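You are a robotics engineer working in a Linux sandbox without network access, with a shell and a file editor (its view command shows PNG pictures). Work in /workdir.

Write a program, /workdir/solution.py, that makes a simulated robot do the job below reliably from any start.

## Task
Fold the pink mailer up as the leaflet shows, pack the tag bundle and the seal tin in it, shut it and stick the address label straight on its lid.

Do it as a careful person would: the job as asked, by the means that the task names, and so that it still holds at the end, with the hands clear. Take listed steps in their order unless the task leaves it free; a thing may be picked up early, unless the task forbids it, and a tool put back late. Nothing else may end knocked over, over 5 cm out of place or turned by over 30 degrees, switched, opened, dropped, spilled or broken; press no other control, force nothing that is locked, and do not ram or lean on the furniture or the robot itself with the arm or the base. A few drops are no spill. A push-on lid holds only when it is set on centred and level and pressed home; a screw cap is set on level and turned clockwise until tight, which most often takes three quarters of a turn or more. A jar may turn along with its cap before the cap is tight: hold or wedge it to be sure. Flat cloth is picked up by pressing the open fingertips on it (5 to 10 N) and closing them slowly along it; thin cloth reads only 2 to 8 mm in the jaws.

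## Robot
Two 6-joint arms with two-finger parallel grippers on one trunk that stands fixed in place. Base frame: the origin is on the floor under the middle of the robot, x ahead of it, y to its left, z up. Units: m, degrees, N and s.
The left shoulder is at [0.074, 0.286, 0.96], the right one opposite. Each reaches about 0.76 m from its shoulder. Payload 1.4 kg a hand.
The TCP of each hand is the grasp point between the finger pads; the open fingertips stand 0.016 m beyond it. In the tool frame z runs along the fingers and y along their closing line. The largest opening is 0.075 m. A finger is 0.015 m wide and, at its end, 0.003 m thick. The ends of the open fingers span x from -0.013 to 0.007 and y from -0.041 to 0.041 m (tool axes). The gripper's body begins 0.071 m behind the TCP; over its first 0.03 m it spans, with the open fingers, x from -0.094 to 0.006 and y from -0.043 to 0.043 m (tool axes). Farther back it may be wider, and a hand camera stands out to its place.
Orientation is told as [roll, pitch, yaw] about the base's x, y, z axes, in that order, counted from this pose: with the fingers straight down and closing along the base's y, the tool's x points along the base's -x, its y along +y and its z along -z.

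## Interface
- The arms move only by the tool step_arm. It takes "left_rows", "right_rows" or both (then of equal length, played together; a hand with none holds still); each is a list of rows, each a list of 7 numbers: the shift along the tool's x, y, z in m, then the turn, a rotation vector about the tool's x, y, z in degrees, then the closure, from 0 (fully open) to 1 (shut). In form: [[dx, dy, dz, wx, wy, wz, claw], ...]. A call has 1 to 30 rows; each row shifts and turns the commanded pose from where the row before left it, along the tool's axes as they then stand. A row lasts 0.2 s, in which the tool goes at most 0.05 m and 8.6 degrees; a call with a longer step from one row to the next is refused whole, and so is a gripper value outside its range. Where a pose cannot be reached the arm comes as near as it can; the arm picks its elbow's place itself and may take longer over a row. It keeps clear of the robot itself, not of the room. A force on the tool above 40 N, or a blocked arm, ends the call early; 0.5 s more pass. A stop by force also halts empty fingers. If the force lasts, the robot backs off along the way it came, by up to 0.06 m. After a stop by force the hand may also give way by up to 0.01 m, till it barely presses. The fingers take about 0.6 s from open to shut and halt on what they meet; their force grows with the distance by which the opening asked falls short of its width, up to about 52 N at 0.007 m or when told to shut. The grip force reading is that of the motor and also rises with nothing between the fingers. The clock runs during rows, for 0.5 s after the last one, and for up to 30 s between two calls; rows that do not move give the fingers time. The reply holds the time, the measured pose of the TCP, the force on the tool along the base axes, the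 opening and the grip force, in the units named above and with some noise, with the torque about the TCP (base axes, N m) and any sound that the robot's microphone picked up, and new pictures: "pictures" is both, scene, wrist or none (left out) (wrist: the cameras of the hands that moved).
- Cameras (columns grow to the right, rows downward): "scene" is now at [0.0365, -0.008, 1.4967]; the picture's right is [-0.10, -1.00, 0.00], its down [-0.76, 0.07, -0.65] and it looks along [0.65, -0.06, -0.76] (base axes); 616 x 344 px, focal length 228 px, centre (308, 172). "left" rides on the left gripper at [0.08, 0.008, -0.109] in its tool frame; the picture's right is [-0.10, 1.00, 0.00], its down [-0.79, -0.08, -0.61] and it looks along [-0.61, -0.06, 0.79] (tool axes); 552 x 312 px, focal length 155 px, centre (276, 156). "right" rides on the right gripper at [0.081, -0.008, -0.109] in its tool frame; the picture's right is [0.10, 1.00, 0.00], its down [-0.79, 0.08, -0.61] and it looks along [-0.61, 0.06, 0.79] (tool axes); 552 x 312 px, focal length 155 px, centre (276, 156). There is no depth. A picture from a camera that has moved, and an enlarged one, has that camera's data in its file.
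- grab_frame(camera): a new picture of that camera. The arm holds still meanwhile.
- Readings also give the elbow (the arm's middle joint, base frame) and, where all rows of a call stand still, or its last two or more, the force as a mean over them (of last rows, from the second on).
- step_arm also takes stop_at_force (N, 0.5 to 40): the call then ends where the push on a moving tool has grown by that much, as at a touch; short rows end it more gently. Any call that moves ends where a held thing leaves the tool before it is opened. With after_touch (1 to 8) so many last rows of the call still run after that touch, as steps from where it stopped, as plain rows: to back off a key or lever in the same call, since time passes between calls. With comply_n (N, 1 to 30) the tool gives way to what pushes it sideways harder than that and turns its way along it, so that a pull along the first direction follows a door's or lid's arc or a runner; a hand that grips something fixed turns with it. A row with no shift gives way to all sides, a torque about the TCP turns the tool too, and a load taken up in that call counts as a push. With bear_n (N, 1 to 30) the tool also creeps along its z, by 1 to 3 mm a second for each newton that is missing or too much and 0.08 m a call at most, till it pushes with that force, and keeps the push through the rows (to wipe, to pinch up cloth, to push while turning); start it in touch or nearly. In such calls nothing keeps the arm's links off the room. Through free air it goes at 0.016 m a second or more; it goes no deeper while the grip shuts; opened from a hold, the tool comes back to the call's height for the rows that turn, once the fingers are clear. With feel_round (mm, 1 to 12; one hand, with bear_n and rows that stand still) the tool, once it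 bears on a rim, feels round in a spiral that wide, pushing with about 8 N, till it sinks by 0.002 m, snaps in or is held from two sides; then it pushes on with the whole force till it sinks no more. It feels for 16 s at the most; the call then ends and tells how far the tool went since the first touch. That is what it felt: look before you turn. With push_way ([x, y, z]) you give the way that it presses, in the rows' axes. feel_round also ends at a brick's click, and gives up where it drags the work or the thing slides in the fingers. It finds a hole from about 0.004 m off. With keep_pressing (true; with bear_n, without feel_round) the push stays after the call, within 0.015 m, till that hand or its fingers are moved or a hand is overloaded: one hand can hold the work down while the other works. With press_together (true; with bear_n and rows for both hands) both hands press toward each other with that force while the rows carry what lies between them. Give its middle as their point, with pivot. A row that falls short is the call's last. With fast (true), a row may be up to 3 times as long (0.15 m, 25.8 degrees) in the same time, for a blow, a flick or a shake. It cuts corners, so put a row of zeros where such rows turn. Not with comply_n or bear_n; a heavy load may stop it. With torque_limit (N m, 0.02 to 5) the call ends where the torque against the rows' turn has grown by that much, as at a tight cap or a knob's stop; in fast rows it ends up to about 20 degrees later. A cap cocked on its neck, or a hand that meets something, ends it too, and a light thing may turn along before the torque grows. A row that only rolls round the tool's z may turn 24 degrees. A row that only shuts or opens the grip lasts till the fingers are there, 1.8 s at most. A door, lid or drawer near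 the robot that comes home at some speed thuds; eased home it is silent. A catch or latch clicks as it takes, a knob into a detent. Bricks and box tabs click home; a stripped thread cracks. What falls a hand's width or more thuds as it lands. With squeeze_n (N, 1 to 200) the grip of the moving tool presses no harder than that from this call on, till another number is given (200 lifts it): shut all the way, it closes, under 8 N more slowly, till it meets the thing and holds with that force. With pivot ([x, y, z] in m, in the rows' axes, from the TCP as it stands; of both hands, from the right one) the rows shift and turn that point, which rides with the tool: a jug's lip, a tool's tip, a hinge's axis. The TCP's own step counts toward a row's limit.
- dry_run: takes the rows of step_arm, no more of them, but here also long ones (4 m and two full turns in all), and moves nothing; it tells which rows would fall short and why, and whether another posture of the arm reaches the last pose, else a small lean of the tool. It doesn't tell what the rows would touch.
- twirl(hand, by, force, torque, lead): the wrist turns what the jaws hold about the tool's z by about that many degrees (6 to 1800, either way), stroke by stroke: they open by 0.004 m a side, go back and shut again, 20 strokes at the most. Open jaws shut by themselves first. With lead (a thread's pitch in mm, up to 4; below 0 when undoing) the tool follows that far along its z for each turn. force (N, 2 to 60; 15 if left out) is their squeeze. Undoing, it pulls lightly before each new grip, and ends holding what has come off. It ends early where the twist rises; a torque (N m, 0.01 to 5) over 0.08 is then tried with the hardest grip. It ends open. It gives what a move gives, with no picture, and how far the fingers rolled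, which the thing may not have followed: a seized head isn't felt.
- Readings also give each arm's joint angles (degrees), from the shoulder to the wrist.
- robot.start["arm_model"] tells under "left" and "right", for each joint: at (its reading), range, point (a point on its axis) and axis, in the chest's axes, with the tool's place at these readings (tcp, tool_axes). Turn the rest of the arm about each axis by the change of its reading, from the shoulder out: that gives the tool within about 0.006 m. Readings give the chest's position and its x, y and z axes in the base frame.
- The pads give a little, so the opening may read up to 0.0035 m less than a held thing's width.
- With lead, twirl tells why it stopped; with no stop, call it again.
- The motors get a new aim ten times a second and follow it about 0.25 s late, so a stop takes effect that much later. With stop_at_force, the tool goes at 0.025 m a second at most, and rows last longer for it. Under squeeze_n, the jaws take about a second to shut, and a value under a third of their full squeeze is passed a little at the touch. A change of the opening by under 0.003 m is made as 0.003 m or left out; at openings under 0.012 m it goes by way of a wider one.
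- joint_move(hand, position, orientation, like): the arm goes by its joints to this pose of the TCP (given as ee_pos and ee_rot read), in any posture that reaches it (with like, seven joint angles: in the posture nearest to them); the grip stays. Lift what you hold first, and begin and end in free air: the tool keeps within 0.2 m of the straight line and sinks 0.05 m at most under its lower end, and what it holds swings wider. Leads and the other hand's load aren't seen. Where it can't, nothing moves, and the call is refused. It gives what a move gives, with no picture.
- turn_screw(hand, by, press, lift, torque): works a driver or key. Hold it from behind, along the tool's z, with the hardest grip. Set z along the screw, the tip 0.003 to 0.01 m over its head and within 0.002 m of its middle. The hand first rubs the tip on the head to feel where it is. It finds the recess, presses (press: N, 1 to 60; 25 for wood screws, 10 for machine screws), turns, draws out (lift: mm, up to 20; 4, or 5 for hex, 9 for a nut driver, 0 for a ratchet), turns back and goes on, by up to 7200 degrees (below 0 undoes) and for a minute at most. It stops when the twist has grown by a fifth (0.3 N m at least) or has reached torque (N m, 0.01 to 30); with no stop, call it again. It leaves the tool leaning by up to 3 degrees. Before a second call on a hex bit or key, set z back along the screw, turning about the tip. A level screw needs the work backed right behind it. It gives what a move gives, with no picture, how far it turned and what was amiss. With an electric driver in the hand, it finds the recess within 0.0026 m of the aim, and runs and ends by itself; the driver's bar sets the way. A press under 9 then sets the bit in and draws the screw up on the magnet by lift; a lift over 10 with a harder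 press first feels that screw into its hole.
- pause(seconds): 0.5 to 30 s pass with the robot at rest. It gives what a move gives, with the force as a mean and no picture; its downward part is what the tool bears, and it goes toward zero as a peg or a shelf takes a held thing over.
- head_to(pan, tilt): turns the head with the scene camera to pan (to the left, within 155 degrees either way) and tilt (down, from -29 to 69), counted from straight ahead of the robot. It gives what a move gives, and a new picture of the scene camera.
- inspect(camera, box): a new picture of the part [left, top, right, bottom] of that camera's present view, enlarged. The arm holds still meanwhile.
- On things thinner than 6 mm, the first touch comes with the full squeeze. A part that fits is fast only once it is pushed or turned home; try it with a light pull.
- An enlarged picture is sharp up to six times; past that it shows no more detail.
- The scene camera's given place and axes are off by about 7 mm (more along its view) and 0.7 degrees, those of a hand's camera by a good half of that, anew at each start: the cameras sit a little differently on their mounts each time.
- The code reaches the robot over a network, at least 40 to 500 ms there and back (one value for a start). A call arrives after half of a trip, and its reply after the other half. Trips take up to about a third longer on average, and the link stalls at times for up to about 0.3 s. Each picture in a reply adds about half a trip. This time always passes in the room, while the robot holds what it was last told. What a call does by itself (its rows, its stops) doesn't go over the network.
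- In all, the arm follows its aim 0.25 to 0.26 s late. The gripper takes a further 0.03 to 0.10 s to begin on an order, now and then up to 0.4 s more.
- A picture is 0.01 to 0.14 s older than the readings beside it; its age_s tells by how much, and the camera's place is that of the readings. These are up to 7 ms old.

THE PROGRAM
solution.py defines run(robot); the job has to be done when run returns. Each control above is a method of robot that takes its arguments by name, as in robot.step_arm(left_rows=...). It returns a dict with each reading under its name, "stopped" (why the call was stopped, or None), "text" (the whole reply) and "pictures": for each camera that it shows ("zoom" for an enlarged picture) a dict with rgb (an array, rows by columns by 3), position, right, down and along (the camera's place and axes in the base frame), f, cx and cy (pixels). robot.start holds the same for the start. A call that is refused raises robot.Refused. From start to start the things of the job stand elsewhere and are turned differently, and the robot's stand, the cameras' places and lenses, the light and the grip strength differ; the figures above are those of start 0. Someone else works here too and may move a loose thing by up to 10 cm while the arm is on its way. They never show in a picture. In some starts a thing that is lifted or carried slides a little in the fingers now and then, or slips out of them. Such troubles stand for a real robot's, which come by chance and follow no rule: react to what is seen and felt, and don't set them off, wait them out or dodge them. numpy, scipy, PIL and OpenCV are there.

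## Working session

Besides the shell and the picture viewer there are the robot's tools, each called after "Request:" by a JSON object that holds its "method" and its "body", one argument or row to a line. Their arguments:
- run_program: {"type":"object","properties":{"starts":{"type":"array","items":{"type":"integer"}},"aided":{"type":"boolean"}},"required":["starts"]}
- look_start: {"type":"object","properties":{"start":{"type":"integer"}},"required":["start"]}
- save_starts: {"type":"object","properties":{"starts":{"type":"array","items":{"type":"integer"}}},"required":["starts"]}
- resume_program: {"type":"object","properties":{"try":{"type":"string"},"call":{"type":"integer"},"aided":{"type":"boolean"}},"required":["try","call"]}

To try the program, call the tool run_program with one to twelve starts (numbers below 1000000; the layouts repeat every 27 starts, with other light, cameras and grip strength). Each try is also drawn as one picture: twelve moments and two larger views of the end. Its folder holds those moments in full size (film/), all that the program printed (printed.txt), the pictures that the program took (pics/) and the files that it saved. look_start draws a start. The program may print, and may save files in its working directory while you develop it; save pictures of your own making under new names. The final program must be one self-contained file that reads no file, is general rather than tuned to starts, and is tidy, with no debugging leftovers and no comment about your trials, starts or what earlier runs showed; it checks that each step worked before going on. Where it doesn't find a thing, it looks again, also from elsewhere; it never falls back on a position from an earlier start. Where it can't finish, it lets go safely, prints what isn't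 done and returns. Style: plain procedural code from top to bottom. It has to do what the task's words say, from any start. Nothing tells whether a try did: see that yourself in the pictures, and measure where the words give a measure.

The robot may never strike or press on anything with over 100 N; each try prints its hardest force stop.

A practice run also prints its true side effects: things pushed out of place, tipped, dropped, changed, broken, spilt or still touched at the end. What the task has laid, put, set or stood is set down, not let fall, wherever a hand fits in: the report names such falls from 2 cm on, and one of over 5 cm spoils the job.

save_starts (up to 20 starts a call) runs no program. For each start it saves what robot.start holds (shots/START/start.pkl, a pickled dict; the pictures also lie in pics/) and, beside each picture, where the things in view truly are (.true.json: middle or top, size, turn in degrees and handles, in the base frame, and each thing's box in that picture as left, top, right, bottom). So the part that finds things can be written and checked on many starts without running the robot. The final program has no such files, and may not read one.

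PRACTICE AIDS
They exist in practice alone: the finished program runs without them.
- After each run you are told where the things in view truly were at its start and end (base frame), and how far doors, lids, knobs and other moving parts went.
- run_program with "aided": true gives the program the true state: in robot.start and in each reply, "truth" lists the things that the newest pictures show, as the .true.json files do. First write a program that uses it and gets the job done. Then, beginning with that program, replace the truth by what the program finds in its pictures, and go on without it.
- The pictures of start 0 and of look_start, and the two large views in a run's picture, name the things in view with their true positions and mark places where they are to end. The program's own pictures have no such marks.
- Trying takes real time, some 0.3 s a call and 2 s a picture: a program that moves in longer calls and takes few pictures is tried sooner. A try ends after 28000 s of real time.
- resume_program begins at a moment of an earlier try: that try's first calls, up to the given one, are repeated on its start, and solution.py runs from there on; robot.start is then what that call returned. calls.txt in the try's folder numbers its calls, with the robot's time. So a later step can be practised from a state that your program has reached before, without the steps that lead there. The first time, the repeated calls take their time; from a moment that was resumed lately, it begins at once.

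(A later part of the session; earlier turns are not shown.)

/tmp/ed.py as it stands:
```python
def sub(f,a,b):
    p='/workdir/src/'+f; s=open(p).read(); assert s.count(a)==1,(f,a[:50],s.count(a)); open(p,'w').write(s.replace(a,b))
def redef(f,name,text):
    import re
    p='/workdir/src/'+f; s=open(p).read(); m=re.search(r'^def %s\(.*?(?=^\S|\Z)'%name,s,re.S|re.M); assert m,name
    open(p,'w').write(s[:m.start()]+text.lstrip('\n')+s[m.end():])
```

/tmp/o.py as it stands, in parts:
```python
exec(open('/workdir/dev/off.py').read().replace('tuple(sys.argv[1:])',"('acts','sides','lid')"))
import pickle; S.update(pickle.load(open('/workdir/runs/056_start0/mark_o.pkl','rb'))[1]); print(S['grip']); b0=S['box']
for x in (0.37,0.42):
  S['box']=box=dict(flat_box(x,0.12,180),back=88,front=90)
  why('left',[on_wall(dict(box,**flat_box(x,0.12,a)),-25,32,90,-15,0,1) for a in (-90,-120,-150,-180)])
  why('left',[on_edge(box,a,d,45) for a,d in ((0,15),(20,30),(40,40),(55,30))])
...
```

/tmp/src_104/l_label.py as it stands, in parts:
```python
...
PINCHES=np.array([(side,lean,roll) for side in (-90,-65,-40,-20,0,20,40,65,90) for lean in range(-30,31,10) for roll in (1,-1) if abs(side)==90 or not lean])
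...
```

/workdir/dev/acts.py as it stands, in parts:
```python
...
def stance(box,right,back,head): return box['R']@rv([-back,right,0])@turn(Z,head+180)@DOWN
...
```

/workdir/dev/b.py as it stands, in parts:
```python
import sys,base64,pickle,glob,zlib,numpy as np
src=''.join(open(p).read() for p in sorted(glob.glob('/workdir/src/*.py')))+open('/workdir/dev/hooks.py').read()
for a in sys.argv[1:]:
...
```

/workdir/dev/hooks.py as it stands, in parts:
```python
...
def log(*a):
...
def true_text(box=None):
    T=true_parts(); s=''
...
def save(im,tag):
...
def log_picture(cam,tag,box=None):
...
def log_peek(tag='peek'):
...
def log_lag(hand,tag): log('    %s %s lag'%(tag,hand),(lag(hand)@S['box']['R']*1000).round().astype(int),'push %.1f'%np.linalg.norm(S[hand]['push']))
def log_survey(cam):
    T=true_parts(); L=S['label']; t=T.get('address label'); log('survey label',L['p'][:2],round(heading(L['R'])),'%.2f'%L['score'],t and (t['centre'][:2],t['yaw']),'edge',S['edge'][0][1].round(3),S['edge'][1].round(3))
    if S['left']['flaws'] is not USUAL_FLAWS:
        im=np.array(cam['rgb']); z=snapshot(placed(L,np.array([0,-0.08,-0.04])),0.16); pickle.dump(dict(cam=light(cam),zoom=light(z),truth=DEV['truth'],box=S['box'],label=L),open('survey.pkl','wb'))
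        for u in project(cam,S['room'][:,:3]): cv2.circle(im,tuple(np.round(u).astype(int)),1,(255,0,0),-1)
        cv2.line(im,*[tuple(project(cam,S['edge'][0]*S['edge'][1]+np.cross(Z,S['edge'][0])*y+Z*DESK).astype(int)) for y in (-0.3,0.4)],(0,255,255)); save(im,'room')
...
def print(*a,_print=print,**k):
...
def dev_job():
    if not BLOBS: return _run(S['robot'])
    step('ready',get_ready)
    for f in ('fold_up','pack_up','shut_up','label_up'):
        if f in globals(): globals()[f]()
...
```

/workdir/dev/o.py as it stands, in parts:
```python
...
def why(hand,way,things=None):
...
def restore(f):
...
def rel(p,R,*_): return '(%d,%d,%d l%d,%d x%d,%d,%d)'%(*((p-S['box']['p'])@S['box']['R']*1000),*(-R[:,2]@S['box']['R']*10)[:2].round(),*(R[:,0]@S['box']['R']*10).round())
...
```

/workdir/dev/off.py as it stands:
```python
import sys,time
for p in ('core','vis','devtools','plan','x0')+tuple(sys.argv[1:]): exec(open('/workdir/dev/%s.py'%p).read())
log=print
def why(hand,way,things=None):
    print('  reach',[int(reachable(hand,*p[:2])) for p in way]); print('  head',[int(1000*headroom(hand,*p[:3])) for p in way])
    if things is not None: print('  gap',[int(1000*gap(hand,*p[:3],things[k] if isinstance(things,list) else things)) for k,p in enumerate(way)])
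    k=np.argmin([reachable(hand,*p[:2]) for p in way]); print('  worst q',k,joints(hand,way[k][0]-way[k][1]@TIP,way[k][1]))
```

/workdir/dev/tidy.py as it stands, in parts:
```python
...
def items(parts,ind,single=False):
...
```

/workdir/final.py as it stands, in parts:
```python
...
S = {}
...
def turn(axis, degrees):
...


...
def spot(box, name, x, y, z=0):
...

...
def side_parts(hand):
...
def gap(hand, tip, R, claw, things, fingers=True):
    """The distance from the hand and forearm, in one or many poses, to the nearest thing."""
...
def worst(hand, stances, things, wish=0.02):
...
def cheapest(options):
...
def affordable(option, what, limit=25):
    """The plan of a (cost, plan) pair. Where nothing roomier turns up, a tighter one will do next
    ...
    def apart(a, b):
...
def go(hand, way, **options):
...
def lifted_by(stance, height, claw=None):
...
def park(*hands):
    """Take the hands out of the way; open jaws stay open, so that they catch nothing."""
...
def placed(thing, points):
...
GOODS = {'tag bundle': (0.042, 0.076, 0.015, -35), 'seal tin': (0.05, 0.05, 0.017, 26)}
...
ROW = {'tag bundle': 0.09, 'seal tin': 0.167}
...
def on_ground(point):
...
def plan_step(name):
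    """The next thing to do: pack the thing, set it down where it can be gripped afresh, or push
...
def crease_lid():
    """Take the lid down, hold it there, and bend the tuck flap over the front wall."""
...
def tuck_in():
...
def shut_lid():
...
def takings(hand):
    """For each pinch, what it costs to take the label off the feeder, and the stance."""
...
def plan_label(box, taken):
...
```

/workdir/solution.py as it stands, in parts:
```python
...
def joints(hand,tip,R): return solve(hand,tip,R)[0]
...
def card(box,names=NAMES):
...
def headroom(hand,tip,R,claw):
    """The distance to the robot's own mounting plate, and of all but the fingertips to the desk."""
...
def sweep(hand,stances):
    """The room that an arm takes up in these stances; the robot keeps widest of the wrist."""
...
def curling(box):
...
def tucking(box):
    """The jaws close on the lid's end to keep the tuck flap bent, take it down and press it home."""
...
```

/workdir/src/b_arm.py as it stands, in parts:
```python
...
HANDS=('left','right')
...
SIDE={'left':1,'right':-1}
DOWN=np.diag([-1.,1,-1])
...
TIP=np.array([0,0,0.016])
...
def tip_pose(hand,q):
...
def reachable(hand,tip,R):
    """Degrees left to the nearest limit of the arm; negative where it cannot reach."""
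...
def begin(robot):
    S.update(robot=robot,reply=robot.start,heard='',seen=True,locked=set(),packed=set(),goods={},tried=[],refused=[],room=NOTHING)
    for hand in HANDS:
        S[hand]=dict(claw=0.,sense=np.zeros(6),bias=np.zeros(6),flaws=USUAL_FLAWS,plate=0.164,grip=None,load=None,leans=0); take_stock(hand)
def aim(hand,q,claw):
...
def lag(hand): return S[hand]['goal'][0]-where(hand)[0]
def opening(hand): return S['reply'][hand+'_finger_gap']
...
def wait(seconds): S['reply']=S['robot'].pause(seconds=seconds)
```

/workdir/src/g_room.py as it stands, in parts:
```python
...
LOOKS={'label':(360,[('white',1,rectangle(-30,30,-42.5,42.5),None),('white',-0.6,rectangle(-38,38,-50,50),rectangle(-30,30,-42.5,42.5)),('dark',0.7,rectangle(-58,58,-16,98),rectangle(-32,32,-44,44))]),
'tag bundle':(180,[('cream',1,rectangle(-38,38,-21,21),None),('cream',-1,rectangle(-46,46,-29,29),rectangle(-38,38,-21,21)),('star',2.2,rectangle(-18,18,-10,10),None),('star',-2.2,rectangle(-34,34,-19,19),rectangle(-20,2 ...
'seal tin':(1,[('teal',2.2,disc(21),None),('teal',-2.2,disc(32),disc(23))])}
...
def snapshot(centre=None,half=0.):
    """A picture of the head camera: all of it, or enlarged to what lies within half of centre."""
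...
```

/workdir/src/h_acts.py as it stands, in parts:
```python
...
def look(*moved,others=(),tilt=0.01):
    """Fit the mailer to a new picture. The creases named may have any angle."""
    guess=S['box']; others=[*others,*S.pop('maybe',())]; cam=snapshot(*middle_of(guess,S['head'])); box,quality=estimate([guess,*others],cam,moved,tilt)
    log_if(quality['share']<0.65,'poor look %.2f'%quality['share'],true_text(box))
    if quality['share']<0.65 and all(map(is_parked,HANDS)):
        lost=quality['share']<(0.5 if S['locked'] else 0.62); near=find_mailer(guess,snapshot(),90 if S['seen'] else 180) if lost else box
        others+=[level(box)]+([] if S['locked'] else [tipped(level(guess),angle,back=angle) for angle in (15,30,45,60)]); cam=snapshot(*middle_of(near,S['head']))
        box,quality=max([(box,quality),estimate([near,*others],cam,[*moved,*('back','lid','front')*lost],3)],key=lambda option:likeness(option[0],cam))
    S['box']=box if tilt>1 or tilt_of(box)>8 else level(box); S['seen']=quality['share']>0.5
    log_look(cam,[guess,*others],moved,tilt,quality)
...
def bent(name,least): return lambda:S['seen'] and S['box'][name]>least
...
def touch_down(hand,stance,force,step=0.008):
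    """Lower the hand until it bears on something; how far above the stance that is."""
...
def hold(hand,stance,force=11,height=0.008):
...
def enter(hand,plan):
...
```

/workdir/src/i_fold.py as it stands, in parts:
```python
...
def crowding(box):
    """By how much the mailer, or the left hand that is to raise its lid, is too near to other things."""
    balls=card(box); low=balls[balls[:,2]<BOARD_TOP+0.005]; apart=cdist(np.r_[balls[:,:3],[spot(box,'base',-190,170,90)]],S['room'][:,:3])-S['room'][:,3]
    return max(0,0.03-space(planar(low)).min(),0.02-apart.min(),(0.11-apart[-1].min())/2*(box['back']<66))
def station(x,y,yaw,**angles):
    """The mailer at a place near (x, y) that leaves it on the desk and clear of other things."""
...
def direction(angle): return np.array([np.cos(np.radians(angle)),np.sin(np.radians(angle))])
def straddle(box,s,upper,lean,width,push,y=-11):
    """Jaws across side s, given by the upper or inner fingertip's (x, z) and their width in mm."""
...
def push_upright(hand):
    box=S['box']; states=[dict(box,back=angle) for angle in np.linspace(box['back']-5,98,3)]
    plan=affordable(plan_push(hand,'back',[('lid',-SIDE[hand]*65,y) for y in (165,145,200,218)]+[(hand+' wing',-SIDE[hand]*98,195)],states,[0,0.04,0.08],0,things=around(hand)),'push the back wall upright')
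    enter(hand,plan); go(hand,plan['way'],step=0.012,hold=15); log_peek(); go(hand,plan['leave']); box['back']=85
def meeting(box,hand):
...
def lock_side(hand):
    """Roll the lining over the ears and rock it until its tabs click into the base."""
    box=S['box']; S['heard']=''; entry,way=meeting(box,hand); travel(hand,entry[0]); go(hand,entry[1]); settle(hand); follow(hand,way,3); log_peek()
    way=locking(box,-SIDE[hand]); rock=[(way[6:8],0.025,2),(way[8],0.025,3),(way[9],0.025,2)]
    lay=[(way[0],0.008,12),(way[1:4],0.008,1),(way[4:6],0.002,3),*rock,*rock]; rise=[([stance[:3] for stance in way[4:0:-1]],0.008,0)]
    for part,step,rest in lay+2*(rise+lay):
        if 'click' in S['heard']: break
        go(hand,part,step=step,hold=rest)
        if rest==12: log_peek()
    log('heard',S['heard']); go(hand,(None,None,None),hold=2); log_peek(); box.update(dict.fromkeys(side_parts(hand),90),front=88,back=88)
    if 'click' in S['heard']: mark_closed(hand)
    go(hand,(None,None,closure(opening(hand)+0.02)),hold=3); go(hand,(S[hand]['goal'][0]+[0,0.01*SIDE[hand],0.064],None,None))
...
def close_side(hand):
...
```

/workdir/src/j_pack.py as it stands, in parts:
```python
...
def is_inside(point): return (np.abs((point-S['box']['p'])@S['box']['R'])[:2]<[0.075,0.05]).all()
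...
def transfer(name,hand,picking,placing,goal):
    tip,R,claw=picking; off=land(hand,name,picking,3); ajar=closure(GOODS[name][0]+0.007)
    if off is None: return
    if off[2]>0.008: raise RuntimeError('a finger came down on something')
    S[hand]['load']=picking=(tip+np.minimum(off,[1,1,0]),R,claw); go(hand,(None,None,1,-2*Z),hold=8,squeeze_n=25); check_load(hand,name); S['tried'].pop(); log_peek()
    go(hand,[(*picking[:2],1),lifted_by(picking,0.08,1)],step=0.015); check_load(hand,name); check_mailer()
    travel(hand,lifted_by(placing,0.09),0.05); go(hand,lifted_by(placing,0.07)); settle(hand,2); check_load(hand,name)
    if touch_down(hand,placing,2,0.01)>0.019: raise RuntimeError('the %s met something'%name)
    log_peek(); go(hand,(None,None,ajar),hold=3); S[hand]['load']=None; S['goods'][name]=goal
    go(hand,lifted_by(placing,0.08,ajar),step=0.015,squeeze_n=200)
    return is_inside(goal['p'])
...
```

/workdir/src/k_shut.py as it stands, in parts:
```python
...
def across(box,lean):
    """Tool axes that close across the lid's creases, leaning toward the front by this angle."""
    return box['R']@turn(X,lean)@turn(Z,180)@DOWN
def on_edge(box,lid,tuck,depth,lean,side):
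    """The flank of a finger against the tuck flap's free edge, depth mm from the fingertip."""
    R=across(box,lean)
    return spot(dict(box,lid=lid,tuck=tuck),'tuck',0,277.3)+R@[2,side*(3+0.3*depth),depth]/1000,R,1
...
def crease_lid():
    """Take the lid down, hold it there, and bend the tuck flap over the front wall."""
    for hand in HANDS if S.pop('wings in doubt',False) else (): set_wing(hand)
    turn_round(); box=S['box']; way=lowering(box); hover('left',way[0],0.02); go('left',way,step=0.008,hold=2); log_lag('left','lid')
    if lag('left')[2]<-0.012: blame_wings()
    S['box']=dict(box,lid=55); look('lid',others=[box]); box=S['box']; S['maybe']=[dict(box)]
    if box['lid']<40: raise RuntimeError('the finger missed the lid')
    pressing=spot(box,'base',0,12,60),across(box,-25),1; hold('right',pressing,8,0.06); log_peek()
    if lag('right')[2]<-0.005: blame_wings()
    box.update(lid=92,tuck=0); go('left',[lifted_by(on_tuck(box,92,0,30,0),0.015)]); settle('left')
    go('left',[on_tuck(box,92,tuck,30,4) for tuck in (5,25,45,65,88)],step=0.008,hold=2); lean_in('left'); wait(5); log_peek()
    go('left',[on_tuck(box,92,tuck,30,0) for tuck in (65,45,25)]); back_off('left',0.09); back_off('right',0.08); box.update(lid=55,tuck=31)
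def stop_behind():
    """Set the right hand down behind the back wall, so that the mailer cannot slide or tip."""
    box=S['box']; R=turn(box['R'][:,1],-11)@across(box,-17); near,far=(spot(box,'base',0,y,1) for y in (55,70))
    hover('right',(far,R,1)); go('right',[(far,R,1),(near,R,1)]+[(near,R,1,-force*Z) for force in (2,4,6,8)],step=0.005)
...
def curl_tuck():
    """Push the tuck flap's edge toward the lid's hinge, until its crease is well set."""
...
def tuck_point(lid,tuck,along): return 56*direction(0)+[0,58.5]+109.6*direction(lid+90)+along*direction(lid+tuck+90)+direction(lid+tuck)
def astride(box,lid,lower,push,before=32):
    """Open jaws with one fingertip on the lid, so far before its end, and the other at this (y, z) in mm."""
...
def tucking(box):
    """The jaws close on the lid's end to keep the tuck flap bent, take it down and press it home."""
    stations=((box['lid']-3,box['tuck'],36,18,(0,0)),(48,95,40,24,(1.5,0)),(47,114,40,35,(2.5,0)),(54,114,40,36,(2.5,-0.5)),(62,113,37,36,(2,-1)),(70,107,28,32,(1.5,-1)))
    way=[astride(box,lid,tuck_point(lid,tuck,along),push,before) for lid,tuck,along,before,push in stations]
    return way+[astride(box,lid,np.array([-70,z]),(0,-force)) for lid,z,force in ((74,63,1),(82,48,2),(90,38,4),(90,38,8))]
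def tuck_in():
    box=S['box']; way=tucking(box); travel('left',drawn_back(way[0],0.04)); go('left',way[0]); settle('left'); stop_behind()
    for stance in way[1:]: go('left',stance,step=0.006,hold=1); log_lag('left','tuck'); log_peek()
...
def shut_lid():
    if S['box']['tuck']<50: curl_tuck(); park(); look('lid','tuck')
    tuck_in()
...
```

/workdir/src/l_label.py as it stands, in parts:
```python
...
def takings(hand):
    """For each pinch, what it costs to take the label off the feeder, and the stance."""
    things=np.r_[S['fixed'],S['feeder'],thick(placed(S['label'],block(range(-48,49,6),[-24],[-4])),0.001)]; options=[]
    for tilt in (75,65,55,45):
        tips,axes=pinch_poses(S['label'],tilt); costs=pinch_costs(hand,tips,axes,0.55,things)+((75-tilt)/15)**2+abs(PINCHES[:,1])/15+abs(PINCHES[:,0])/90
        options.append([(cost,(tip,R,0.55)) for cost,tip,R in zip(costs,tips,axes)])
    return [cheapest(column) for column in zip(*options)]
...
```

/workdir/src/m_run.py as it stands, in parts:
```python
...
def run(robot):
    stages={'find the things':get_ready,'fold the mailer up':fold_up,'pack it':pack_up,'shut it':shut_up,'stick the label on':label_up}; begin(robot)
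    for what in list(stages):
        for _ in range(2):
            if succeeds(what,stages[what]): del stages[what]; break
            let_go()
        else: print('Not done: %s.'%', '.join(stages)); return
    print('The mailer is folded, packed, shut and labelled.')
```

```bash
cd /workdir; cp -r src /tmp/src_105; cat > /tmp/e1.py <<'E'
exec(open('/workdir/dev/ed.py').read())
sub('i_fold.py',"0.02-apart.min(),(0.11","0.02-apart[:-1].min(),(0.11")
sub('h_acts.py',"""    S['box']=box if tilt>1 or""","""    # Seen edge-on, the raised front wall passes for a flat one; but its crease keeps it up.
    if 'front' not in moved: box['front']=max(box['front'],min(guess['front'],46))
    S['box']=box if tilt>1 or""")
sub('k_shut.py',"""def on_edge(box""","""def within_reach(box,tip,lean,asides):
    \"\"\"The shut right hand across the mailer, leaning toward its shoulder as far as its reach asks.\"\"\"
    stances=[(tip,turn(box['R'][:,1],aside)@across(box,lean),1) for aside in asides]
    return affordable(cheapest([(worst('right',[stance],S['room'])+k/2,stance) for k,stance in enumerate(stances)]),'steady the mailer',9)
def on_edge(box""")
sub('k_shut.py',"pressing=spot(box,'base',0,12,60),across(box,-25),1; hold('right',pressing,8,0.06); log_peek()","hold('right',within_reach(box,spot(box,'base',0,12,60),-25,(0,-11,-22,-33)),8,0.06); log_peek()")
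sub('k_shut.py',"R=turn(box['R'][:,1],-11)@across(box,-17); near,far=(spot(box,'base',0,y,1) for y in (55,70))","near,far=(spot(box,'base',0,y,1) for y in (55,70)); R=within_reach(box,near,-17,(-11,-22,-33,-44))[1]")
sub('k_shut.py',"""    way=[astride(box,lid,tuck_point(lid,tuck,along),push,before) for lid,tuck,along,before,push in stations]
    return way+[astride(box,lid,np.array([-70,z]),(0,-force)) for lid,z,force in ((74,63,1),(82,48,2),(90,38,4),(90,38,8))]""","""    way=[astride(box,lid,tuck_point(lid,tuck,along),push,before) for lid,tuck,along,before,push in stations]
    ending=[astride(box,lid,np.array([-70,z]),(0,-force)) for lid,z,force in ((74,63,1),(82,48,2),(90,38,4),(90,38,8))]
    # A lid that stays this low has its flap inside already, and only needs a firmer push.
    return way+ending if box['lid']<72 else [way[-1][:2]+(0,),*ending,(*ending[-1][:3],-16*Z)]""")
sub('j_pack.py',"""    if touch_down(hand,placing,2,0.01)>0.019:""","""    if is_inside(goal['p']) and LOOKS[name][0]>1:
        # A long thing is slid toward the back wall, to leave room at the front for the tuck flap.
        go(hand,lifted_by(placing,0.016),step=0.01); aside=0.014*S['box']['R'][:,1]; placing=(placing[0]+aside,*placing[1:]); goal=dict(goal,p=goal['p']+aside)
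        go(hand,lifted_by(placing,0.012),step=0.01)
    if touch_down(hand,placing,2,0.01)>0.019:""")
sub('l_label.py',"+abs(PINCHES[:,0])/90\n","+abs(PINCHES[:,0])/90+5*(abs(PINCHES[:,0])==40)\n")
sub('i_fold.py',"""enter(hand,plan); go(hand,plan['way'],step=0.012,hold=15); log_peek(); go(hand,plan['leave']); box['back']=85""","""enter(hand,plan); go(hand,plan['way'],step=0.012,hold=1)
    # The longer a crease is held, the less it springs back.
    for _ in range(3 if box['back']<73 or S[hand]['rounds'] else 1): wait(20)
    log_peek(); go(hand,plan['leave']); box['back']=85""")
sub('b_arm.py',"load=None,leans=0)","load=None,leans=0,rounds=0)")
redef('i_fold.py','locking','''
# Ways to lock a side, tried in turn: the force on the rim, a tighter pinch in mm, an inward push, more lean.
KNACKS=((11,0,0,0),(16,2,2,0),(16,3.5,0,4),(20,1,3,-3))
def locking(box,s,knack=KNACKS[0]):
    """Crease the rim, take the lining down inside, and pinch and rock it until its tabs click."""
    force,tighter,inward,more=knack; way=[]
    stations=[(53,53,20,-1.5,force),(35,36,34,0,5),(15,31,44,0,2)]
    stations+=[(lean+more,ajar,depth,-inward,down) for lean,ajar,depth,down in ((-4,28,48,1),(-4,14,49,0),(-4,0,50,0),(3,7,50,0),(8,7,50,0),(8,0,50,2),(0,0,50,2))]
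    for lean,ajar,depth,out,down in stations:
        upper=[80.4,59]-depth*direction(90-ajar); width=max(5,(87-upper[0])/direction(lean)[0])+8*(lean>50)-tighter*(ajar==0)
        way.append(straddle(box,s,upper,lean,width,(out,-down)))
    return way
''')
sub('i_fold.py',"""    way=locking(box,-SIDE[hand]); rock=[(way[6:8],0.025,2),(way[8],0.025,3),(way[9],0.025,2)]
    lay=[(way[0],0.008,12),(way[1:4],0.008,1),(way[4:6],0.002,3),*rock,*rock]; rise=[([stance[:3] for stance in way[4:0:-1]],0.008,0)]
    for part,step,rest in lay+2*(rise+lay):
        if 'click' in S['heard']: break
        go(hand,part,step=step,hold=rest)
        if rest==12: log_peek()
    log('heard',S['heard']); go""","""    for again in range(3):
        way=locking(box,-SIDE[hand],KNACKS[S[hand]['rounds']%len(KNACKS)]); S[hand]['rounds']+=1
        rise=[([stance[:3] for stance in way[4:0:-1]],0.008,0)] if again else []; rock=[(way[6:8],0.025,2),(way[8],0.025,3),(way[9],0.025,2)]
        for part,step,rest in [*rise,(way[0],0.008,12),(way[1:4],0.008,1),(way[4:6],0.002,3),*rock,*rock]:
            if 'click' not in S['heard']: go(hand,part,step=step,hold=rest); log_lock(hand,rest)
        if 'click' in S['heard']: break
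    log('heard',S[hand]['rounds'],S['heard']); go""")
redef('i_fold.py','fold_up','''
def raise_walls():
    step('back',insist,'lift the lid',bent('back',17),lift_lid,moved=['back'])
    step('half',insist,'raise the back wall',lambda:bent('back',42-0.7*min(0,S['box']['lid']))(),bend_back,[('tuck',-55,235),('lid',-68,212)],108,moved=['back'])
    step('front',insist,'raise the front wall',bent('front',30),raise_front,moved=['front','back'])
    step('over',insist,'stand the back wall up',bent('back',84),at_home,bend_back,[('lid',-66,toward_hinge)],152,moved=['back','lid'])
def fold_ears():
    for hand in ('right','left'): step('b'+hand,set_ear,hand,'back')
    step('lean',set_lid,-9,3)
    for hand in ('right','left'): step('f'+hand,set_ear,hand,'front')
def close_sides():
    for hand in HANDS: step('s'+hand,insist,'close the %s side'%hand,lambda:hand+' wall' in S['locked'],close_side,hand,moved=side_parts(hand)[:3])
''')
sub('m_run.py',"'fold the mailer up':fold_up,'pack it':pack_up","'raise the front and back':raise_walls,'fold the ears in':fold_ears,'close the sides':close_sides,'pack the mailer':pack_up")
s=open('/workdir/dev/hooks.py').read()
s=s.replace("('fold_up','pack_up'","('raise_walls','fold_ears','close_sides','pack_up'")
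s=s.replace("def log_survey(cam):","""def log_lock(hand,rest):
    log('      lock',S[hand]['rounds'],'lag',(lag(hand)@S['box']['R']*1000).round().astype(int),'gap %.1f'%(1000*opening(hand)),'grip %.0f'%S['reply'][hand+'_grasp_force'])
    if S[hand]['rounds']>1 and rest in (12,3) and 'click' not in S['heard']:
        save(S['robot'].grab_frame(camera=hand)['pictures'][hand]['rgb'],'wrist'); log('        ',true_text()); log_picture(snapshot(S['box']['p']+0.05*Z,0.15),'lock')
def log_survey(cam):""")
open('/workdir/dev/hooks.py','w').write(s)
E
python3 /tmp/e1.py; cat src/g_room.py | head -40; grep -n "def snapshot" -A14 src/*.py
```

```text
#= Finding the things on the desk
BOARD_TOP=DESK+0.009
FEEDER_TOP=BOARD_TOP+0.075
def rectangle(left,right,near,far): return np.array([(left,near),(right,near),(right,far),(left,far)])/1000
def disc(radius): return np.array([turn(Z,a)[:2,0] for a in range(0,360,15)])*radius/1000
def grid(centre,half,cell,z):
    steps=np.arange(-round(half/cell),round(half/cell)+1)*cell
    return np.dstack(np.broadcast_arrays(centre[0]+steps[:,None],centre[1]+steps,z))
def overhead(cam,image,points):
    """What an image of this camera shows at a grid of points."""
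    uv=project(cam,points).astype('f4'); fine=np.linalg.norm(uv[len(uv)//2,1+len(uv)//2]-uv[len(uv)//2,len(uv)//2])
    return cv2.remap(blur(image.astype('f4'),max(0.3,fine/2.5)),uv,None,cv2.INTER_LINEAR)
def stencil(outline,hole,yaw,cell,size):
    """A kernel that averages over an outline, without its hole."""
    mask=np.zeros((2*size+1,2*size+1),'u1')
    for corners,value in ((outline,255),(hole,0)):
        if corners is not None: cv2.fillPoly(mask,[np.round(((corners@turn(Z,yaw)[:2,:2].T/cell*(1-0.5*cell/np.abs(corners).max())+size)[:,::-1])*16).astype('i4')],value,cv2.LINE_AA,4)
    return (mask/mask.sum()).astype('f4')
def colours(cam):
    """Maps of the parts of a picture that have each colour, whatever the light."""
    red,blue,light=tints(cam['rgb']); wood=cam['wood']>0.5
    warmth,usual=(np.percentile((red-blue)[wood],70),np.median(light[wood])) if wood.mean()>0.03 else (0.38,115)
    cool,light,teal=warmth-red+blue,light/usual,ramp(-red,0.02,0.14)*ramp(-blue,-0.16,-0.08)
    white=ramp(cool,0.2,0.34)*ramp(light,0.8,1.25)*(1-cam['pink']); cream=ramp(cool,0.19,0.3)*ramp(light,0.6,1)*(1-cam['pink'])*(1-teal)
    pale=ramp(-red-blue,-0.14,-0.09)*ramp(red,-0.06,0)*ramp(cool,0.04,0.12)*ramp(light,0.4,0.7)
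    return dict(white=white,cream=cream,pale=pale,dark=ramp(-light,-0.85,-0.6),teal=teal,star=cam['pink']*ramp(blur(cream,4),0.1,0.25))
# Each thing's symmetry, and its looks from above as (colour, weight, outline, hole).
LOOKS={'label':(360,[('white',1,rectangle(-30,30,-42.5,42.5),None),('white',-0.6,rectangle(-38,38,-50,50),rectangle(-30,30,-42.5,42.5)),('dark',0.7,rectangle(-58,58,-16,98),rectangle(-32,32,-44,44))]),
'tag bundle':(180,[('cream',1,rectangle(-38,38,-21,21),None),('cream',-1,rectangle(-46,46,-29,29),rectangle(-38,38,-21,21)),('star',2.2,rectangle(-18,18,-10,10),None),('star',-2.2,rectangle(-34,34,-19,19),rectangle(-20,20,-12,12))]),
'seal tin':(1,[('teal',2.2,disc(21),None),('teal',-2.2,disc(32),disc(23))])}
LOOKS['stuck label']=(180,[(colour,1.3*np.sign(weight),*area) for colour,weight,*area in LOOKS['label'][1][:2]])
LOOKS['packed tag bundle']=(180,[('pale',1.3*weight,*area) for _,weight,*area in LOOKS['tag bundle'][1][:2]])
def search(name,cam,centre,half,cell,yaws):
    layers=LOOKS[name][1]; size=int(max(np.linalg.norm(layer[2],axis=1).max() for layer in layers)/cell)+2; points=grid(centre,half+size*cell,cell,centre[2])
    maps=colours(cam); views={colour:overhead(cam,maps[colour],points) for colour,*_ in layers}; points=points[size:-size,size:-size]; options=[]
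    for yaw in yaws:
        score=sum(weight*cv2.matchTemplate(views[colour],stencil(outline,hole,yaw,cell,size),cv2.TM_CCORR) for colour,weight,outline,hole in layers)
        score=blur(score,0.002/cell); options.append((-score.max(),dict(p=points.reshape(-1,3)[score.argmax()],R=turn(Z,yaw),score=score.max())))
    return cheapest(options)[1]
def locate(name,cam,centre,half):
src/g_room.py:84:def snapshot(centre=None,half=0.):
src/g_room.py-85-    """A picture of the head camera: all of it, or enlarged to what lies within half of centre."""
src/g_room.py-86-    if centre is None: picture=S['robot'].grab_frame(camera='scene')['pictures']['scene']
src/g_room.py-87-    else: picture=enlarged(centre,half)
src/g_room.py-88-    cam=shifted(camera(picture),*S['head flaw'])
src/g_room.py-89-    return prepared(dict(cam,robot=robot_in(cam)))
src/g_room.py-90-def robot_in(cam):
src/g_room.py-91-    """A generous mask of where the arms and their mounting plate show in a picture."""
src/g_room.py-92-    mask=np.zeros(cam['rgb'].shape[:2],'u1'); cv2.fillConvexPoly(mask,project(cam,block((60,160),(-450,450),[865])[[0,1,3,2]]).astype('i4'),1)
src/g_room.py-93-    for hand in HANDS:
src/g_room.py-94-        balls=shape(hand,*where(hand),S[hand]['claw']); sizes=cam['f']*(balls[:,3]*1.4+0.016)/np.maximum((balls[:,:3]-cam['p'])@cam['R'][:,2],0.1)
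src/g_room.py-95-        for (u,v),size in zip(np.clip(project(cam,balls[:,:3]),-9999,9999),sizes): cv2.circle(mask,(int(u),int(v)),int(size),1,-1)
src/g_room.py-96-    return mask
src/g_room.py-97-def enlarged(centre,half):
src/g_room.py-98-    cam=S['head']; height,width=cam['rgb'].shape[:2]; tall=np.clip(cam['f']*half/((centre-cam['p'])@cam['R'][:,2]),height/12,height/2); size=np.array([tall*width/height,tall])
```

```bash
cd /workdir; python3 - <<'E'
exec(open('/workdir/dev/ed.py').read())
sub('k_shut.py',"if S['box']['tuck']<50: curl_tuck()","if S['box']['tuck']<50 and S['box']['lid']<72: curl_tuck()")
E
python3 dev/b.py once=0 peek=0; python3 dev/names.py; cat dev/o.py; ls dev; ls runs/105_start134 | grep mark
```

```text
unused ['_', 'os', 'panel_points', 'sys']
import sys,time,pickle,glob,json,os
from PIL import Image
for p in sorted(glob.glob('/workdir/src/*.py')): exec(compile(open(p).read(),p,'exec'))
np.set_printoptions(precision=3,suppress=True,linewidth=190)
log=print
def mark(*a): pass
def draw(box,cam,k=1):
    im=cv2.resize(np.ascontiguousarray(cam['rgb']),None,fx=k,fy=k,interpolation=cv2.INTER_CUBIC)
    for u in visible_borders(box,cam)[1]: cv2.circle(im,tuple(np.round((u+0.5)*k-0.5).astype(int)),1,(0,255,0),-1)
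    return im
def sheet(ims,cols,path='/tmp/m.png',scale=1):
    ims=list(ims); ims+=[ims[0]*0]*(-len(ims)%cols); im=np.vstack([np.hstack(ims[k:k+cols]) for k in range(0,len(ims),cols)]); Image.fromarray(cv2.resize(im,None,fx=scale,fy=scale,interpolation=cv2.INTER_AREA)).save(path)
def why(hand,way,things=None):
    print('  reach',[int(reachable(hand,*p[:2])) for p in way]); print('  head',[int(1000*headroom(hand,*p[:3])) for p in way])
    if things is not None: print('  gap',[int(1000*gap(hand,*p[:3],things[k] if isinstance(things,list) else things)) for k,p in enumerate(way)])
    k=np.argmin([reachable(hand,*p[:2]) for p in way]); print('  worst q',k,joints(hand,way[k][0]-way[k][1]@TIP,way[k][1]))
def log_if(*a): pass
def restore(f):
    n,tag,st=pickle.load(open(f,'rb')); S.update(st); S.setdefault('tried',[]); S.setdefault('refused',[]); [S[h].setdefault('plate',0.164) for h in HANDS]
def rel(p,R,*_): return '(%d,%d,%d l%d,%d x%d,%d,%d)'%(*((p-S['box']['p'])@S['box']['R']*1000),*(-R[:,2]@S['box']['R']*10)[:2].round(),*(R[:,0]@S['box']['R']*10).round())
def pic(f):
    j=json.load(open(f[:-4]+'.json')); j['rgb']=np.array(Image.open(f).convert('RGB')); return camera(j)
acts.py
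acts_old.py
acts_old2.py
b.py
bench.py
build.py
cal1.py
cal2.py
cal3.py
core.py
devtools.py
e1.py
e10.py
e11.py
e12.py
e13.py
e14.py
e15.py
e16.py
e17.py
e18.py
e19.py
e2.py
e20.py
e21.py
e22.py
e23.py
e24.py
e25.py
e26.py
e27.py
e28.py
e29.py
e3.py
e30.py
e31.py
e32.py
e33.py
e34.py
e35.py
e36.py
e37.py
e38.py
e39.py
e4.py
e40.py
e41.py
e42.py
e43.py
e44.py
e45.py
e46.py
e47.py
e48.py
e49.py
e5.py
e6.py
e7.py
e8.py
e9.py
ears.py
ed.py
f.sh
hooks.py
lab0.py
lay.py
lib0.py
lid.py
mont.py
names.py
o.py
off.py
pk.py
plan.py
plan_old.py
pn.py
s.sh
sides.py
tags.py
tidy.py
topdown.py
v.sh
vis.py
vis0.py
x0.py
mark_back.pkl
mark_bleft.pkl
mark_bright.pkl
mark_curl.pkl
mark_fleft.pkl
mark_fright.pkl
mark_front.pkl
mark_half.pkl
mark_lean.pkl
mark_lid.pkl
mark_over.pkl
mark_sea.pkl
mark_sleft.pkl
mark_sright.pkl
mark_tag.pkl
mark_wleft.pkl
mark_wright.pkl
```

```bash
cd /workdir; cat > dev/dry.py <<'E'
exec(open('/workdir/dev/o.py').read())
import re as _re
for _n in set(_re.findall(r'\blog_\w+',''.join(open(p).read() for p in glob.glob('/workdir/src/*.py')))): globals()[_n]=lambda *a,**k:None
def log_if(c,*a):
    if c and str(a[0]).startswith('!!'): print(*a)
def true_text(*a): return ''
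def step(tag,f,*a,**k): f(*a,**k)
def play(aims,hold=0,**o):
    for hand,line in aims.items():
        tip,R=tip_pose(hand,S[hand]['q']); S[hand]['told']=line[-1][:2]
        S['reply'][hand+'_ee_pos']=tip-R@TIP; S['reply'][hand+'_ee_rot']=Rotation.from_matrix(R@DOWN).as_euler('xyz',degrees=True)
        S['reply'][hand+'_finger_gap']=max(GAP[0],0.075*(1-line[-1][2]))
GAP=[0.001]
def wait(s): print('wait',s)
def look(*a,**k): S.pop('maybe',0)
def start(run,tag):
    restore(glob.glob('/workdir/runs/%s/mark_%s.pkl'%(run,tag))[0]); [S[h].setdefault('rounds',0) for h in HANDS]
E
cat > /tmp/t1.py <<'E'
exec(open('/workdir/dev/dry.py').read())
start('105_start132','sleft'); close_side('left'); print(S['left']['rounds'])
for k in KNACKS: print([ (rel(*w),round(75*(1-w[2]),1)) for w in locking(S['box'],-1,k)[4:9]]); why('left',locking(S['box'],-1,k))
for r in ('105_start134','105_start141'):
    start(r,'lid'); bring_to=lambda *a:None
    g=station(0.39,0.13,176); print(g['p']); S['box']=g; crease_lid(); curl_tuck(); park(); tuck_in(); park(); S['box'].update(lid=76); shut_lid()
start('105_start158','tag'); GAP[0]=0.042
sight=lambda name,cam,c,h:dict(S['goods'][name],score=1); seen_by=lambda h:dict(p=S[h]['goal'][0]+0.1*Z)
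S['goods']={n:dict(p=on_ground(placed(S['label'],-ROW[n]*Y)),R=S['label']['R']) for n in GOODS}
a,*plan=plan_step('tag bundle'); print(a.__name__,a('tag bundle',*plan),rel(S['goods']['tag bundle']['p'],np.eye(3)))
print(plan_label(dict(S['box'],lid=90),{h:takings(h) for h in HANDS})[0])
E
python3 /tmp/t1.py 2>&1 | cut -c1-260
```

```text
close the left side cost 0.7
hold the mailer cost 34.1
grip right front [ 0.02  -0.088  0.   ] opening 0.001
push the back wall upright cost 1.5
wait 20
heard 3 
3
[('(-77,-11,12 l1,-5 x0,-9,-5)', 18.5), ('(-83,-11,9 l1,-5 x0,-9,-5)', 6.6), ('(-80,-11,9 l0,-5 x0,-9,-5)', 12.7), ('(-80,-11,8 l-1,-5 x1,-9,-5)', 12.8), ('(-83,-11,8 l-1,-5 x1,-9,-5)', 6.7)]
  reach [34, 35, 36, 41, 40, 39, 38, 37, 37, 38]
  head [24, 42, 56, 65, 60, 57, 57, 54, 54, 59]
  worst q 0 [ 15.937  30.823  45.717 -14.072 -53.589 -12.863]
[('(-77,-11,12 l1,-5 x0,-9,-5)', 18.5), ('(-82,-11,9 l1,-5 x0,-9,-5)', 4.6), ('(-80,-11,9 l0,-5 x0,-9,-5)', 12.7), ('(-80,-11,8 l-1,-5 x1,-9,-5)', 12.8), ('(-82,-11,8 l-1,-5 x1,-9,-5)', 4.7)]
  reach [34, 35, 36, 41, 40, 40, 38, 37, 37, 38]
  head [24, 42, 56, 65, 60, 59, 57, 54, 58, 59]
  worst q 0 [ 15.937  30.823  45.717 -14.072 -53.589 -12.863]
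[('(-77,-11,11 l0,-5 x0,-9,-5)', 18.5), ('(-81,-11,9 l0,-5 x0,-9,-5)', 3.1), ('(-80,-11,8 l-1,-5 x1,-9,-5)', 12.8), ('(-80,-11,8 l-2,-5 x1,-9,-5)', 13.0), ('(-81,-11,8 l-2,-5 x1,-9,-5)', 3.2)]
  reach [34, 35, 36, 39, 39, 38, 37, 36, 36, 38]
  head [24, 42, 56, 66, 61, 59, 55, 51, 57, 59]
  worst q 0 [ 15.937  30.823  45.717 -14.072 -53.589 -12.863]
[('(-77,-11,12 l1,-5 x-1,-9,-5)', 18.6), ('(-83,-11,9 l1,-5 x-1,-9,-5)', 5.6), ('(-80,-11,9 l0,-5 x0,-9,-5)', 12.7), ('(-80,-11,8 l-1,-5 x0,-9,-5)', 12.7), ('(-83,-11,8 l-1,-5 x0,-9,-5)', 5.6)]
  reach [34, 35, 36, 42, 41, 40, 39, 37, 37, 39]
  head [24, 42, 56, 64, 58, 59, 59, 56, 59, 59]
  worst q 0 [ 15.937  30.823  45.717 -14.072 -53.589 -12.863]
[0.39  0.13  0.751]
steady the mailer cost 0.0
wait 5
steady the mailer cost 0.0
wait 5
steady the mailer cost 0.0
steady the mailer cost 0.0
[0.422 0.13  0.751]
steady the mailer cost 0.0
wait 5
steady the mailer cost 16.6
Traceback (most recent call last):
  File "/tmp/t1.py", line 6, in <module>
    g=station(0.39,0.13,176); print(g['p']); S['box']=g; crease_lid(); curl_tuck(); park(); tuck_in(); park(); S['box'].update(lid=76); shut_lid()
                                                                       ~~~~~~~~~^^
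  File "/workdir/src/k_shut.py", line 48, in curl_tuck
    travel('left',(tip-0.018*ahead+0.01*Z,R,1)); go('left',(tip-0.006*ahead,R,1)); settle('left'); stop_behind()
                                                                                                   ~~~~~~~~~~~^^
  File "/workdir/src/k_shut.py", line 40, in stop_behind
    box=S['box']; near,far=(spot(box,'base',0,y,1) for y in (55,70)); R=within_reach(box,near,-17,(-11,-22,-33,-44))[1]
                                                                        ~~~~~~~~~~~~^^^^^^^^^^^^^^^^^^^^^^^^^^^^^^^^
  File "/workdir/src/k_shut.py", line 10, in within_reach
    return affordable(cheapest([(worst('right',[stance],S['room'])+k/2,stance) for k,stance in enumerate(stances)]),'steady the mailer',9)
  File "/workdir/src/e_plan.py", line 53, in affordable
    if option[0]>limit+12*min(S['refused'].count(what),2): S['refused'].append(what); raise RuntimeError('found no room to '+what)
                                                                                      ^^^^^^^^^^^^^^^^^^^^^^^^^^^^^^^^^^^^^^^^^^^^
RuntimeError: found no room to steady the mailer
```

```bash
cd /workdir; cat > /tmp/t1.py <<'E'
exec(open('/workdir/dev/dry.py').read())
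import os
for r in sorted(glob.glob('/workdir/runs/10[345]_*/mark_curl.pkl')):
    start(r.split('/')[-2],'lid'); g=station(0.39,0.13,176); out=[]
    for aside in (-11,-22,-33,-44):
        tip=spot(g,'base',0,55,1); R=turn(g['R'][:,1],aside)@across(g,-17)
        out.append('%d/%d'%(reachable('right',tip,R),1000*min(0.099,gap('right',tip,R,1,S['room']))))
    tip=spot(g,'base',0,12,60)
    print(r.split('/')[-2],g['p'][:2],out,[int(reachable('right',tip,turn(g['R'][:,1],a)@across(g,-25))) for a in (0,-11,-22,-33)])
E
python3 /tmp/t1.py 2>&1 | cut -c1-260
```

```text
103_start108 [0.39 0.13] ['19/99', '-5/96', '-32/92', '-59/99'] [34, 13, -8, -31]
103_start109 [0.39 0.13] ['19/51', '-5/49', '-32/46', '-59/47'] [34, 13, -8, -31]
103_start110 [0.39 0.13] ['19/99', '-5/94', '-32/97', '-59/79'] [34, 13, -8, -31]
103_start111 [0.39 0.13] ['19/99', '-5/96', '-32/95', '-59/99'] [34, 13, -8, -31]
103_start112 [0.412 0.13 ] ['6/51', '-20/49', '-48/47', '-76/44'] [22, 0, -23, -47]
103_start113 [0.407 0.13 ] ['9/85', '-17/82', '-44/80', '-72/82'] [25, 3, -20, -44]
103_start115 [0.39 0.13] ['19/99', '-5/99', '-32/99', '-59/99'] [34, 13, -8, -31]
103_start116 [0.39 0.13] ['19/99', '-5/99', '-32/97', '-59/99'] [34, 13, -8, -31]
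103_start117 [0.39 0.13] ['19/81', '-5/73', '-32/76', '-59/68'] [34, 13, -8, -31]
104_start121 [0.39 0.13] ['19/40', '-5/38', '-32/38', '-59/31'] [34, 13, -8, -31]
104_start122 [0.39 0.13] ['19/86', '-5/83', '-32/92', '-59/95'] [34, 13, -8, -31]
104_start123 [0.39 0.13] ['19/95', '-5/94', '-32/78', '-59/56'] [34, 13, -8, -31]
104_start124 [0.39 0.13] ['19/99', '-5/99', '-32/93', '-59/99'] [34, 13, -8, -31]
104_start125 [0.39 0.13] ['19/82', '-5/67', '-32/67', '-59/95'] [34, 13, -8, -31]
104_start127 [0.413 0.13 ] ['5/9', '-21/7', '-49/6', '-77/-15'] [21, 0, -24, -48]
104_start128 [0.39 0.13] ['19/90', '-5/73', '-32/74', '-59/57'] [34, 13, -8, -31]
105_start133 [0.39 0.13] ['19/99', '-5/94', '-32/92', '-59/99'] [34, 13, -8, -31]
105_start134 [0.39 0.13] ['19/99', '-5/99', '-32/99', '-59/99'] [34, 13, -8, -31]
105_start141 [0.422 0.13 ] ['0/3', '-27/1', '-55/-4', '-84/-29'] [17, -6, -30, -55]
105_start145 [0.39 0.13] ['19/90', '-5/71', '-32/72', '-59/87'] [34, 13, -8, -31]
105_start146 [0.406 0.13 ] ['9/99', '-16/99', '-44/99', '-72/99'] [25, 3, -19, -43]
105_start147 [0.39 0.13] ['19/85', '-5/77', '-32/74', '-59/67'] [34, 13, -8, -31]
105_start149 [0.39 0.13] ['19/87', '-5/84', '-32/92', '-59/96'] [34, 13, -8, -31]
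105_start153 [0.39 0.13] ['19/99', '-5/99', '-32/99', '-59/99'] [34, 13, -8, -31]
105_start157 [0.39 0.13] ['19/26', '-5/22', '-32/20', '-59/1'] [34, 13, -8, -31]
105_start158 [0.39 0.13] ['19/99', '-5/99', '-32/99', '-59/99'] [34, 13, -8, -31]
```

```bash
cd /workdir; grep -l "turn(box\['R'\]\[:,1\],-11)" runs/*/solution.py 2>/dev/null | head -2; ls runs/103_start108 | grep -v 'jpg\|pkl'; cat > /tmp/t1.py <<'E'
exec(open('/workdir/dev/dry.py').read())
for r in ('105_start134','105_start141','104_start127'):
    start(r,'lid'); g=dict(station(0.39,0.13,176),lid=55,tuck=31); S['box']=g
    L=sweep('left',curling(g)+tucking(dict(g,tuck=62)))
    for aside in (22,11,0,-11):
        tip=spot(g,'base',0,55,1); R=turn(g['R'][:,1],aside)@across(g,-17)
        print(r,aside,'reach %d room %d left %d card %d %d head %d'%(reachable('right',tip,R),1000*gap('right',tip,R,1,S['room']),1000*gap('right',tip,R,1,L),1000*gap('right',tip+0.015*g['R'][:,1],R,1,card(g)),1000*gap('right',tip,R,1,card(g),False),1000*headroom('right',tip,R,1)),joints('right',tip,R))
E
python3 /tmp/t1.py 2>&1 | cut -c1-260; grep -n "left the tool\|ANGLES\|SHORT" runs/09[678]*/log.txt | grep -v "left the tool" | cut -c1-220 | tail -22
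```

```text
runs/105_start132/solution.py
runs/105_start133/solution.py
calls.txt
film
film.png
log.txt
pics
printed.txt
raw.txt
solution.py
105_start134 22 reach 70 room 203 left 18 card 10 11 head 60 [47.356 44.573  6.309 12.104 -5.579 46.687]
105_start134 11 reach 61 room 192 left 20 card 10 17 head 57 [44.02  49.615 -4.787 25.296  3.435 46.973]
105_start134 0 reach 42 room 142 left 19 card 10 18 head 52 [ 41.031  56.892 -18.334  39.237  11.925  46.311]
105_start134 -11 reach 19 room 124 left 24 card 9 9 head 39 [ 38.447  67.128 -36.233  55.286  19.809  44.763]
105_start141 22 reach 66 room 33 left 19 card 8 9 head 60 [44.475 48.511 -1.259 15.513 -4.265 44.114]
105_start141 11 reach 49 room 23 left 21 card 8 15 head 57 [ 41.431  54.451 -14.196  30.032   4.312  44.531]
105_start141 0 reach 25 room 16 left 21 card 8 15 head 52 [ 38.703  63.279 -30.989  45.995  12.407  43.98 ]
105_start141 -11 reach 0 room 3 left 20 card 8 6 head 39 [ 36.342  78.938 -60.107  68.109  19.936  42.528]
104_start127 22 reach 67 room 32 left 19 card 8 9 head 60 [45.195 47.443  0.803 14.569 -4.594 44.755]
104_start127 11 reach 53 room 25 left 21 card 8 15 head 57 [ 42.077  53.123 -11.603  28.723   4.094  45.142]
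104_start127 0 reach 30 room 19 left 20 card 8 15 head 52 [ 39.284  61.462 -27.376  44.076  12.289  44.563]
104_start127 -11 reach 5 room 9 left 20 card 8 6 head 39 [ 36.868  74.732 -51.578  63.595  19.907  43.087]
runs/096_start35/log.txt:21:[97] SHORT row 1: the arm would meet the robot's body; short by 0.009 m and 1.0 deg
runs/096_start35/log.txt:143:[391] SHORT row 1: the arm can't take that pose from this posture; short by 0.0 m and 3.0 deg
runs/096_start50/log.txt:111:[311] SHORT row 5: joint 4 at its end (1 is at the shoulder); short by 0.004 m and 2.0 deg
runs/096_start50/log.txt:306:[711] SHORT row 6: the arm would meet the other arm; short by 0.005 m and 0.0 deg
runs/098_start65/log.txt:161:[450] SHORT row 2: the arm would meet the other arm; short by 0.007 m and 0.0 deg
runs/098_start65/log.txt:388:[842] SHORT row 2: the arm would meet the other arm; short by 0.004 m and 0.0 deg
runs/098_start67/log.txt:135:[369] SHORT row 1: the arm can't take that pose from this posture; short by 0.0 m and 3.0 deg
```

```bash
cd /workdir; python3 - <<'E'
exec(open('/workdir/dev/ed.py').read())
sub('k_shut.py',"(0,-11,-22,-33)","(0,8,16,24)")
sub('k_shut.py',"(-11,-22,-33,-44)","(-11,-6,0,8,16)")
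sub('k_shut.py',"leaning toward its shoulder as far as its reach asks","leaning sideways by the first of these angles that its reach allows")
E
cat > /tmp/t1.py <<'E'
exec(open('/workdir/dev/dry.py').read())
for r in ('105_start141',):
    start(r,'lid'); bring_to=lambda *a:None
    g=station(0.39,0.13,176); print(g['p']); S['box']=g; crease_lid(); curl_tuck(); park(); tuck_in(); park(); S['box'].update(lid=76); shut_lid()
start('105_start158','tag'); GAP[0]=0.042
sight=lambda name,cam,c,h:dict(S['goods'][name],score=1); seen_by=lambda h:dict(p=S[h]['goal'][0]+0.1*Z)
S['goods']={n:dict(p=on_ground(placed(S['label'],-ROW[n]*Y)),R=S['label']['R']) for n in GOODS}
a,*plan=plan_step('tag bundle'); print(a.__name__,a('tag bundle',*plan),rel(S['goods']['tag bundle']['p'],np.eye(3)))
print(plan_label(dict(S['box'],lid=90),{h:takings(h) for h in HANDS})[0])
E
python3 /tmp/t1.py 2>&1 | cut -c1-260; python3 dev/b.py once=0 peek=0; python3 dev/names.py
```

```text
[0.422 0.13  0.751]
steady the mailer cost 0.0
wait 5
steady the mailer cost 1.3
wait 5
steady the mailer cost 1.3
steady the mailer cost 1.3
direct 32.2
relay 9.7
pack the tag bundle cost 15.7
!! reach right [ 0.58  -0.216  0.73 ] 9.223195167061904 -0.004508678773676233
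!! reach right [ 0.58  -0.216  0.713] 8.029009522253606 -0.021397740078640048
touch right -68
land [0. 0. 0.] [  7.568 -16.102  -0.   ]
!! reach right [ 0.58  -0.216  0.716] 8.283646121124399 -0.018255211174674445
!! reach right [ 0.587 -0.232  0.734] 10.734979964864156 0.0001541234993584946
!! reach right [ 0.587 -0.232  0.717] 9.637563050680365 -0.017035601527932608
!! reach right [ 0.587 -0.232  0.7  ] 8.10023218697431 -0.03418809679738079
touch right -69
!! reach right [ 0.587 -0.232  0.7  ] 8.10023218697431 -0.029268918300813473
load tag bundle 0.042
!! reach right [ 0.587 -0.232  0.683] 6.124831061399904 -0.046392242104484796
load tag bundle 0.042
load tag bundle 0.042
touch right -37
transfer False (240,62,0 l0,0 x1,10,0)
1.8716544006760976
unused ['_', 'os', 'panel_points', 'sys']
```

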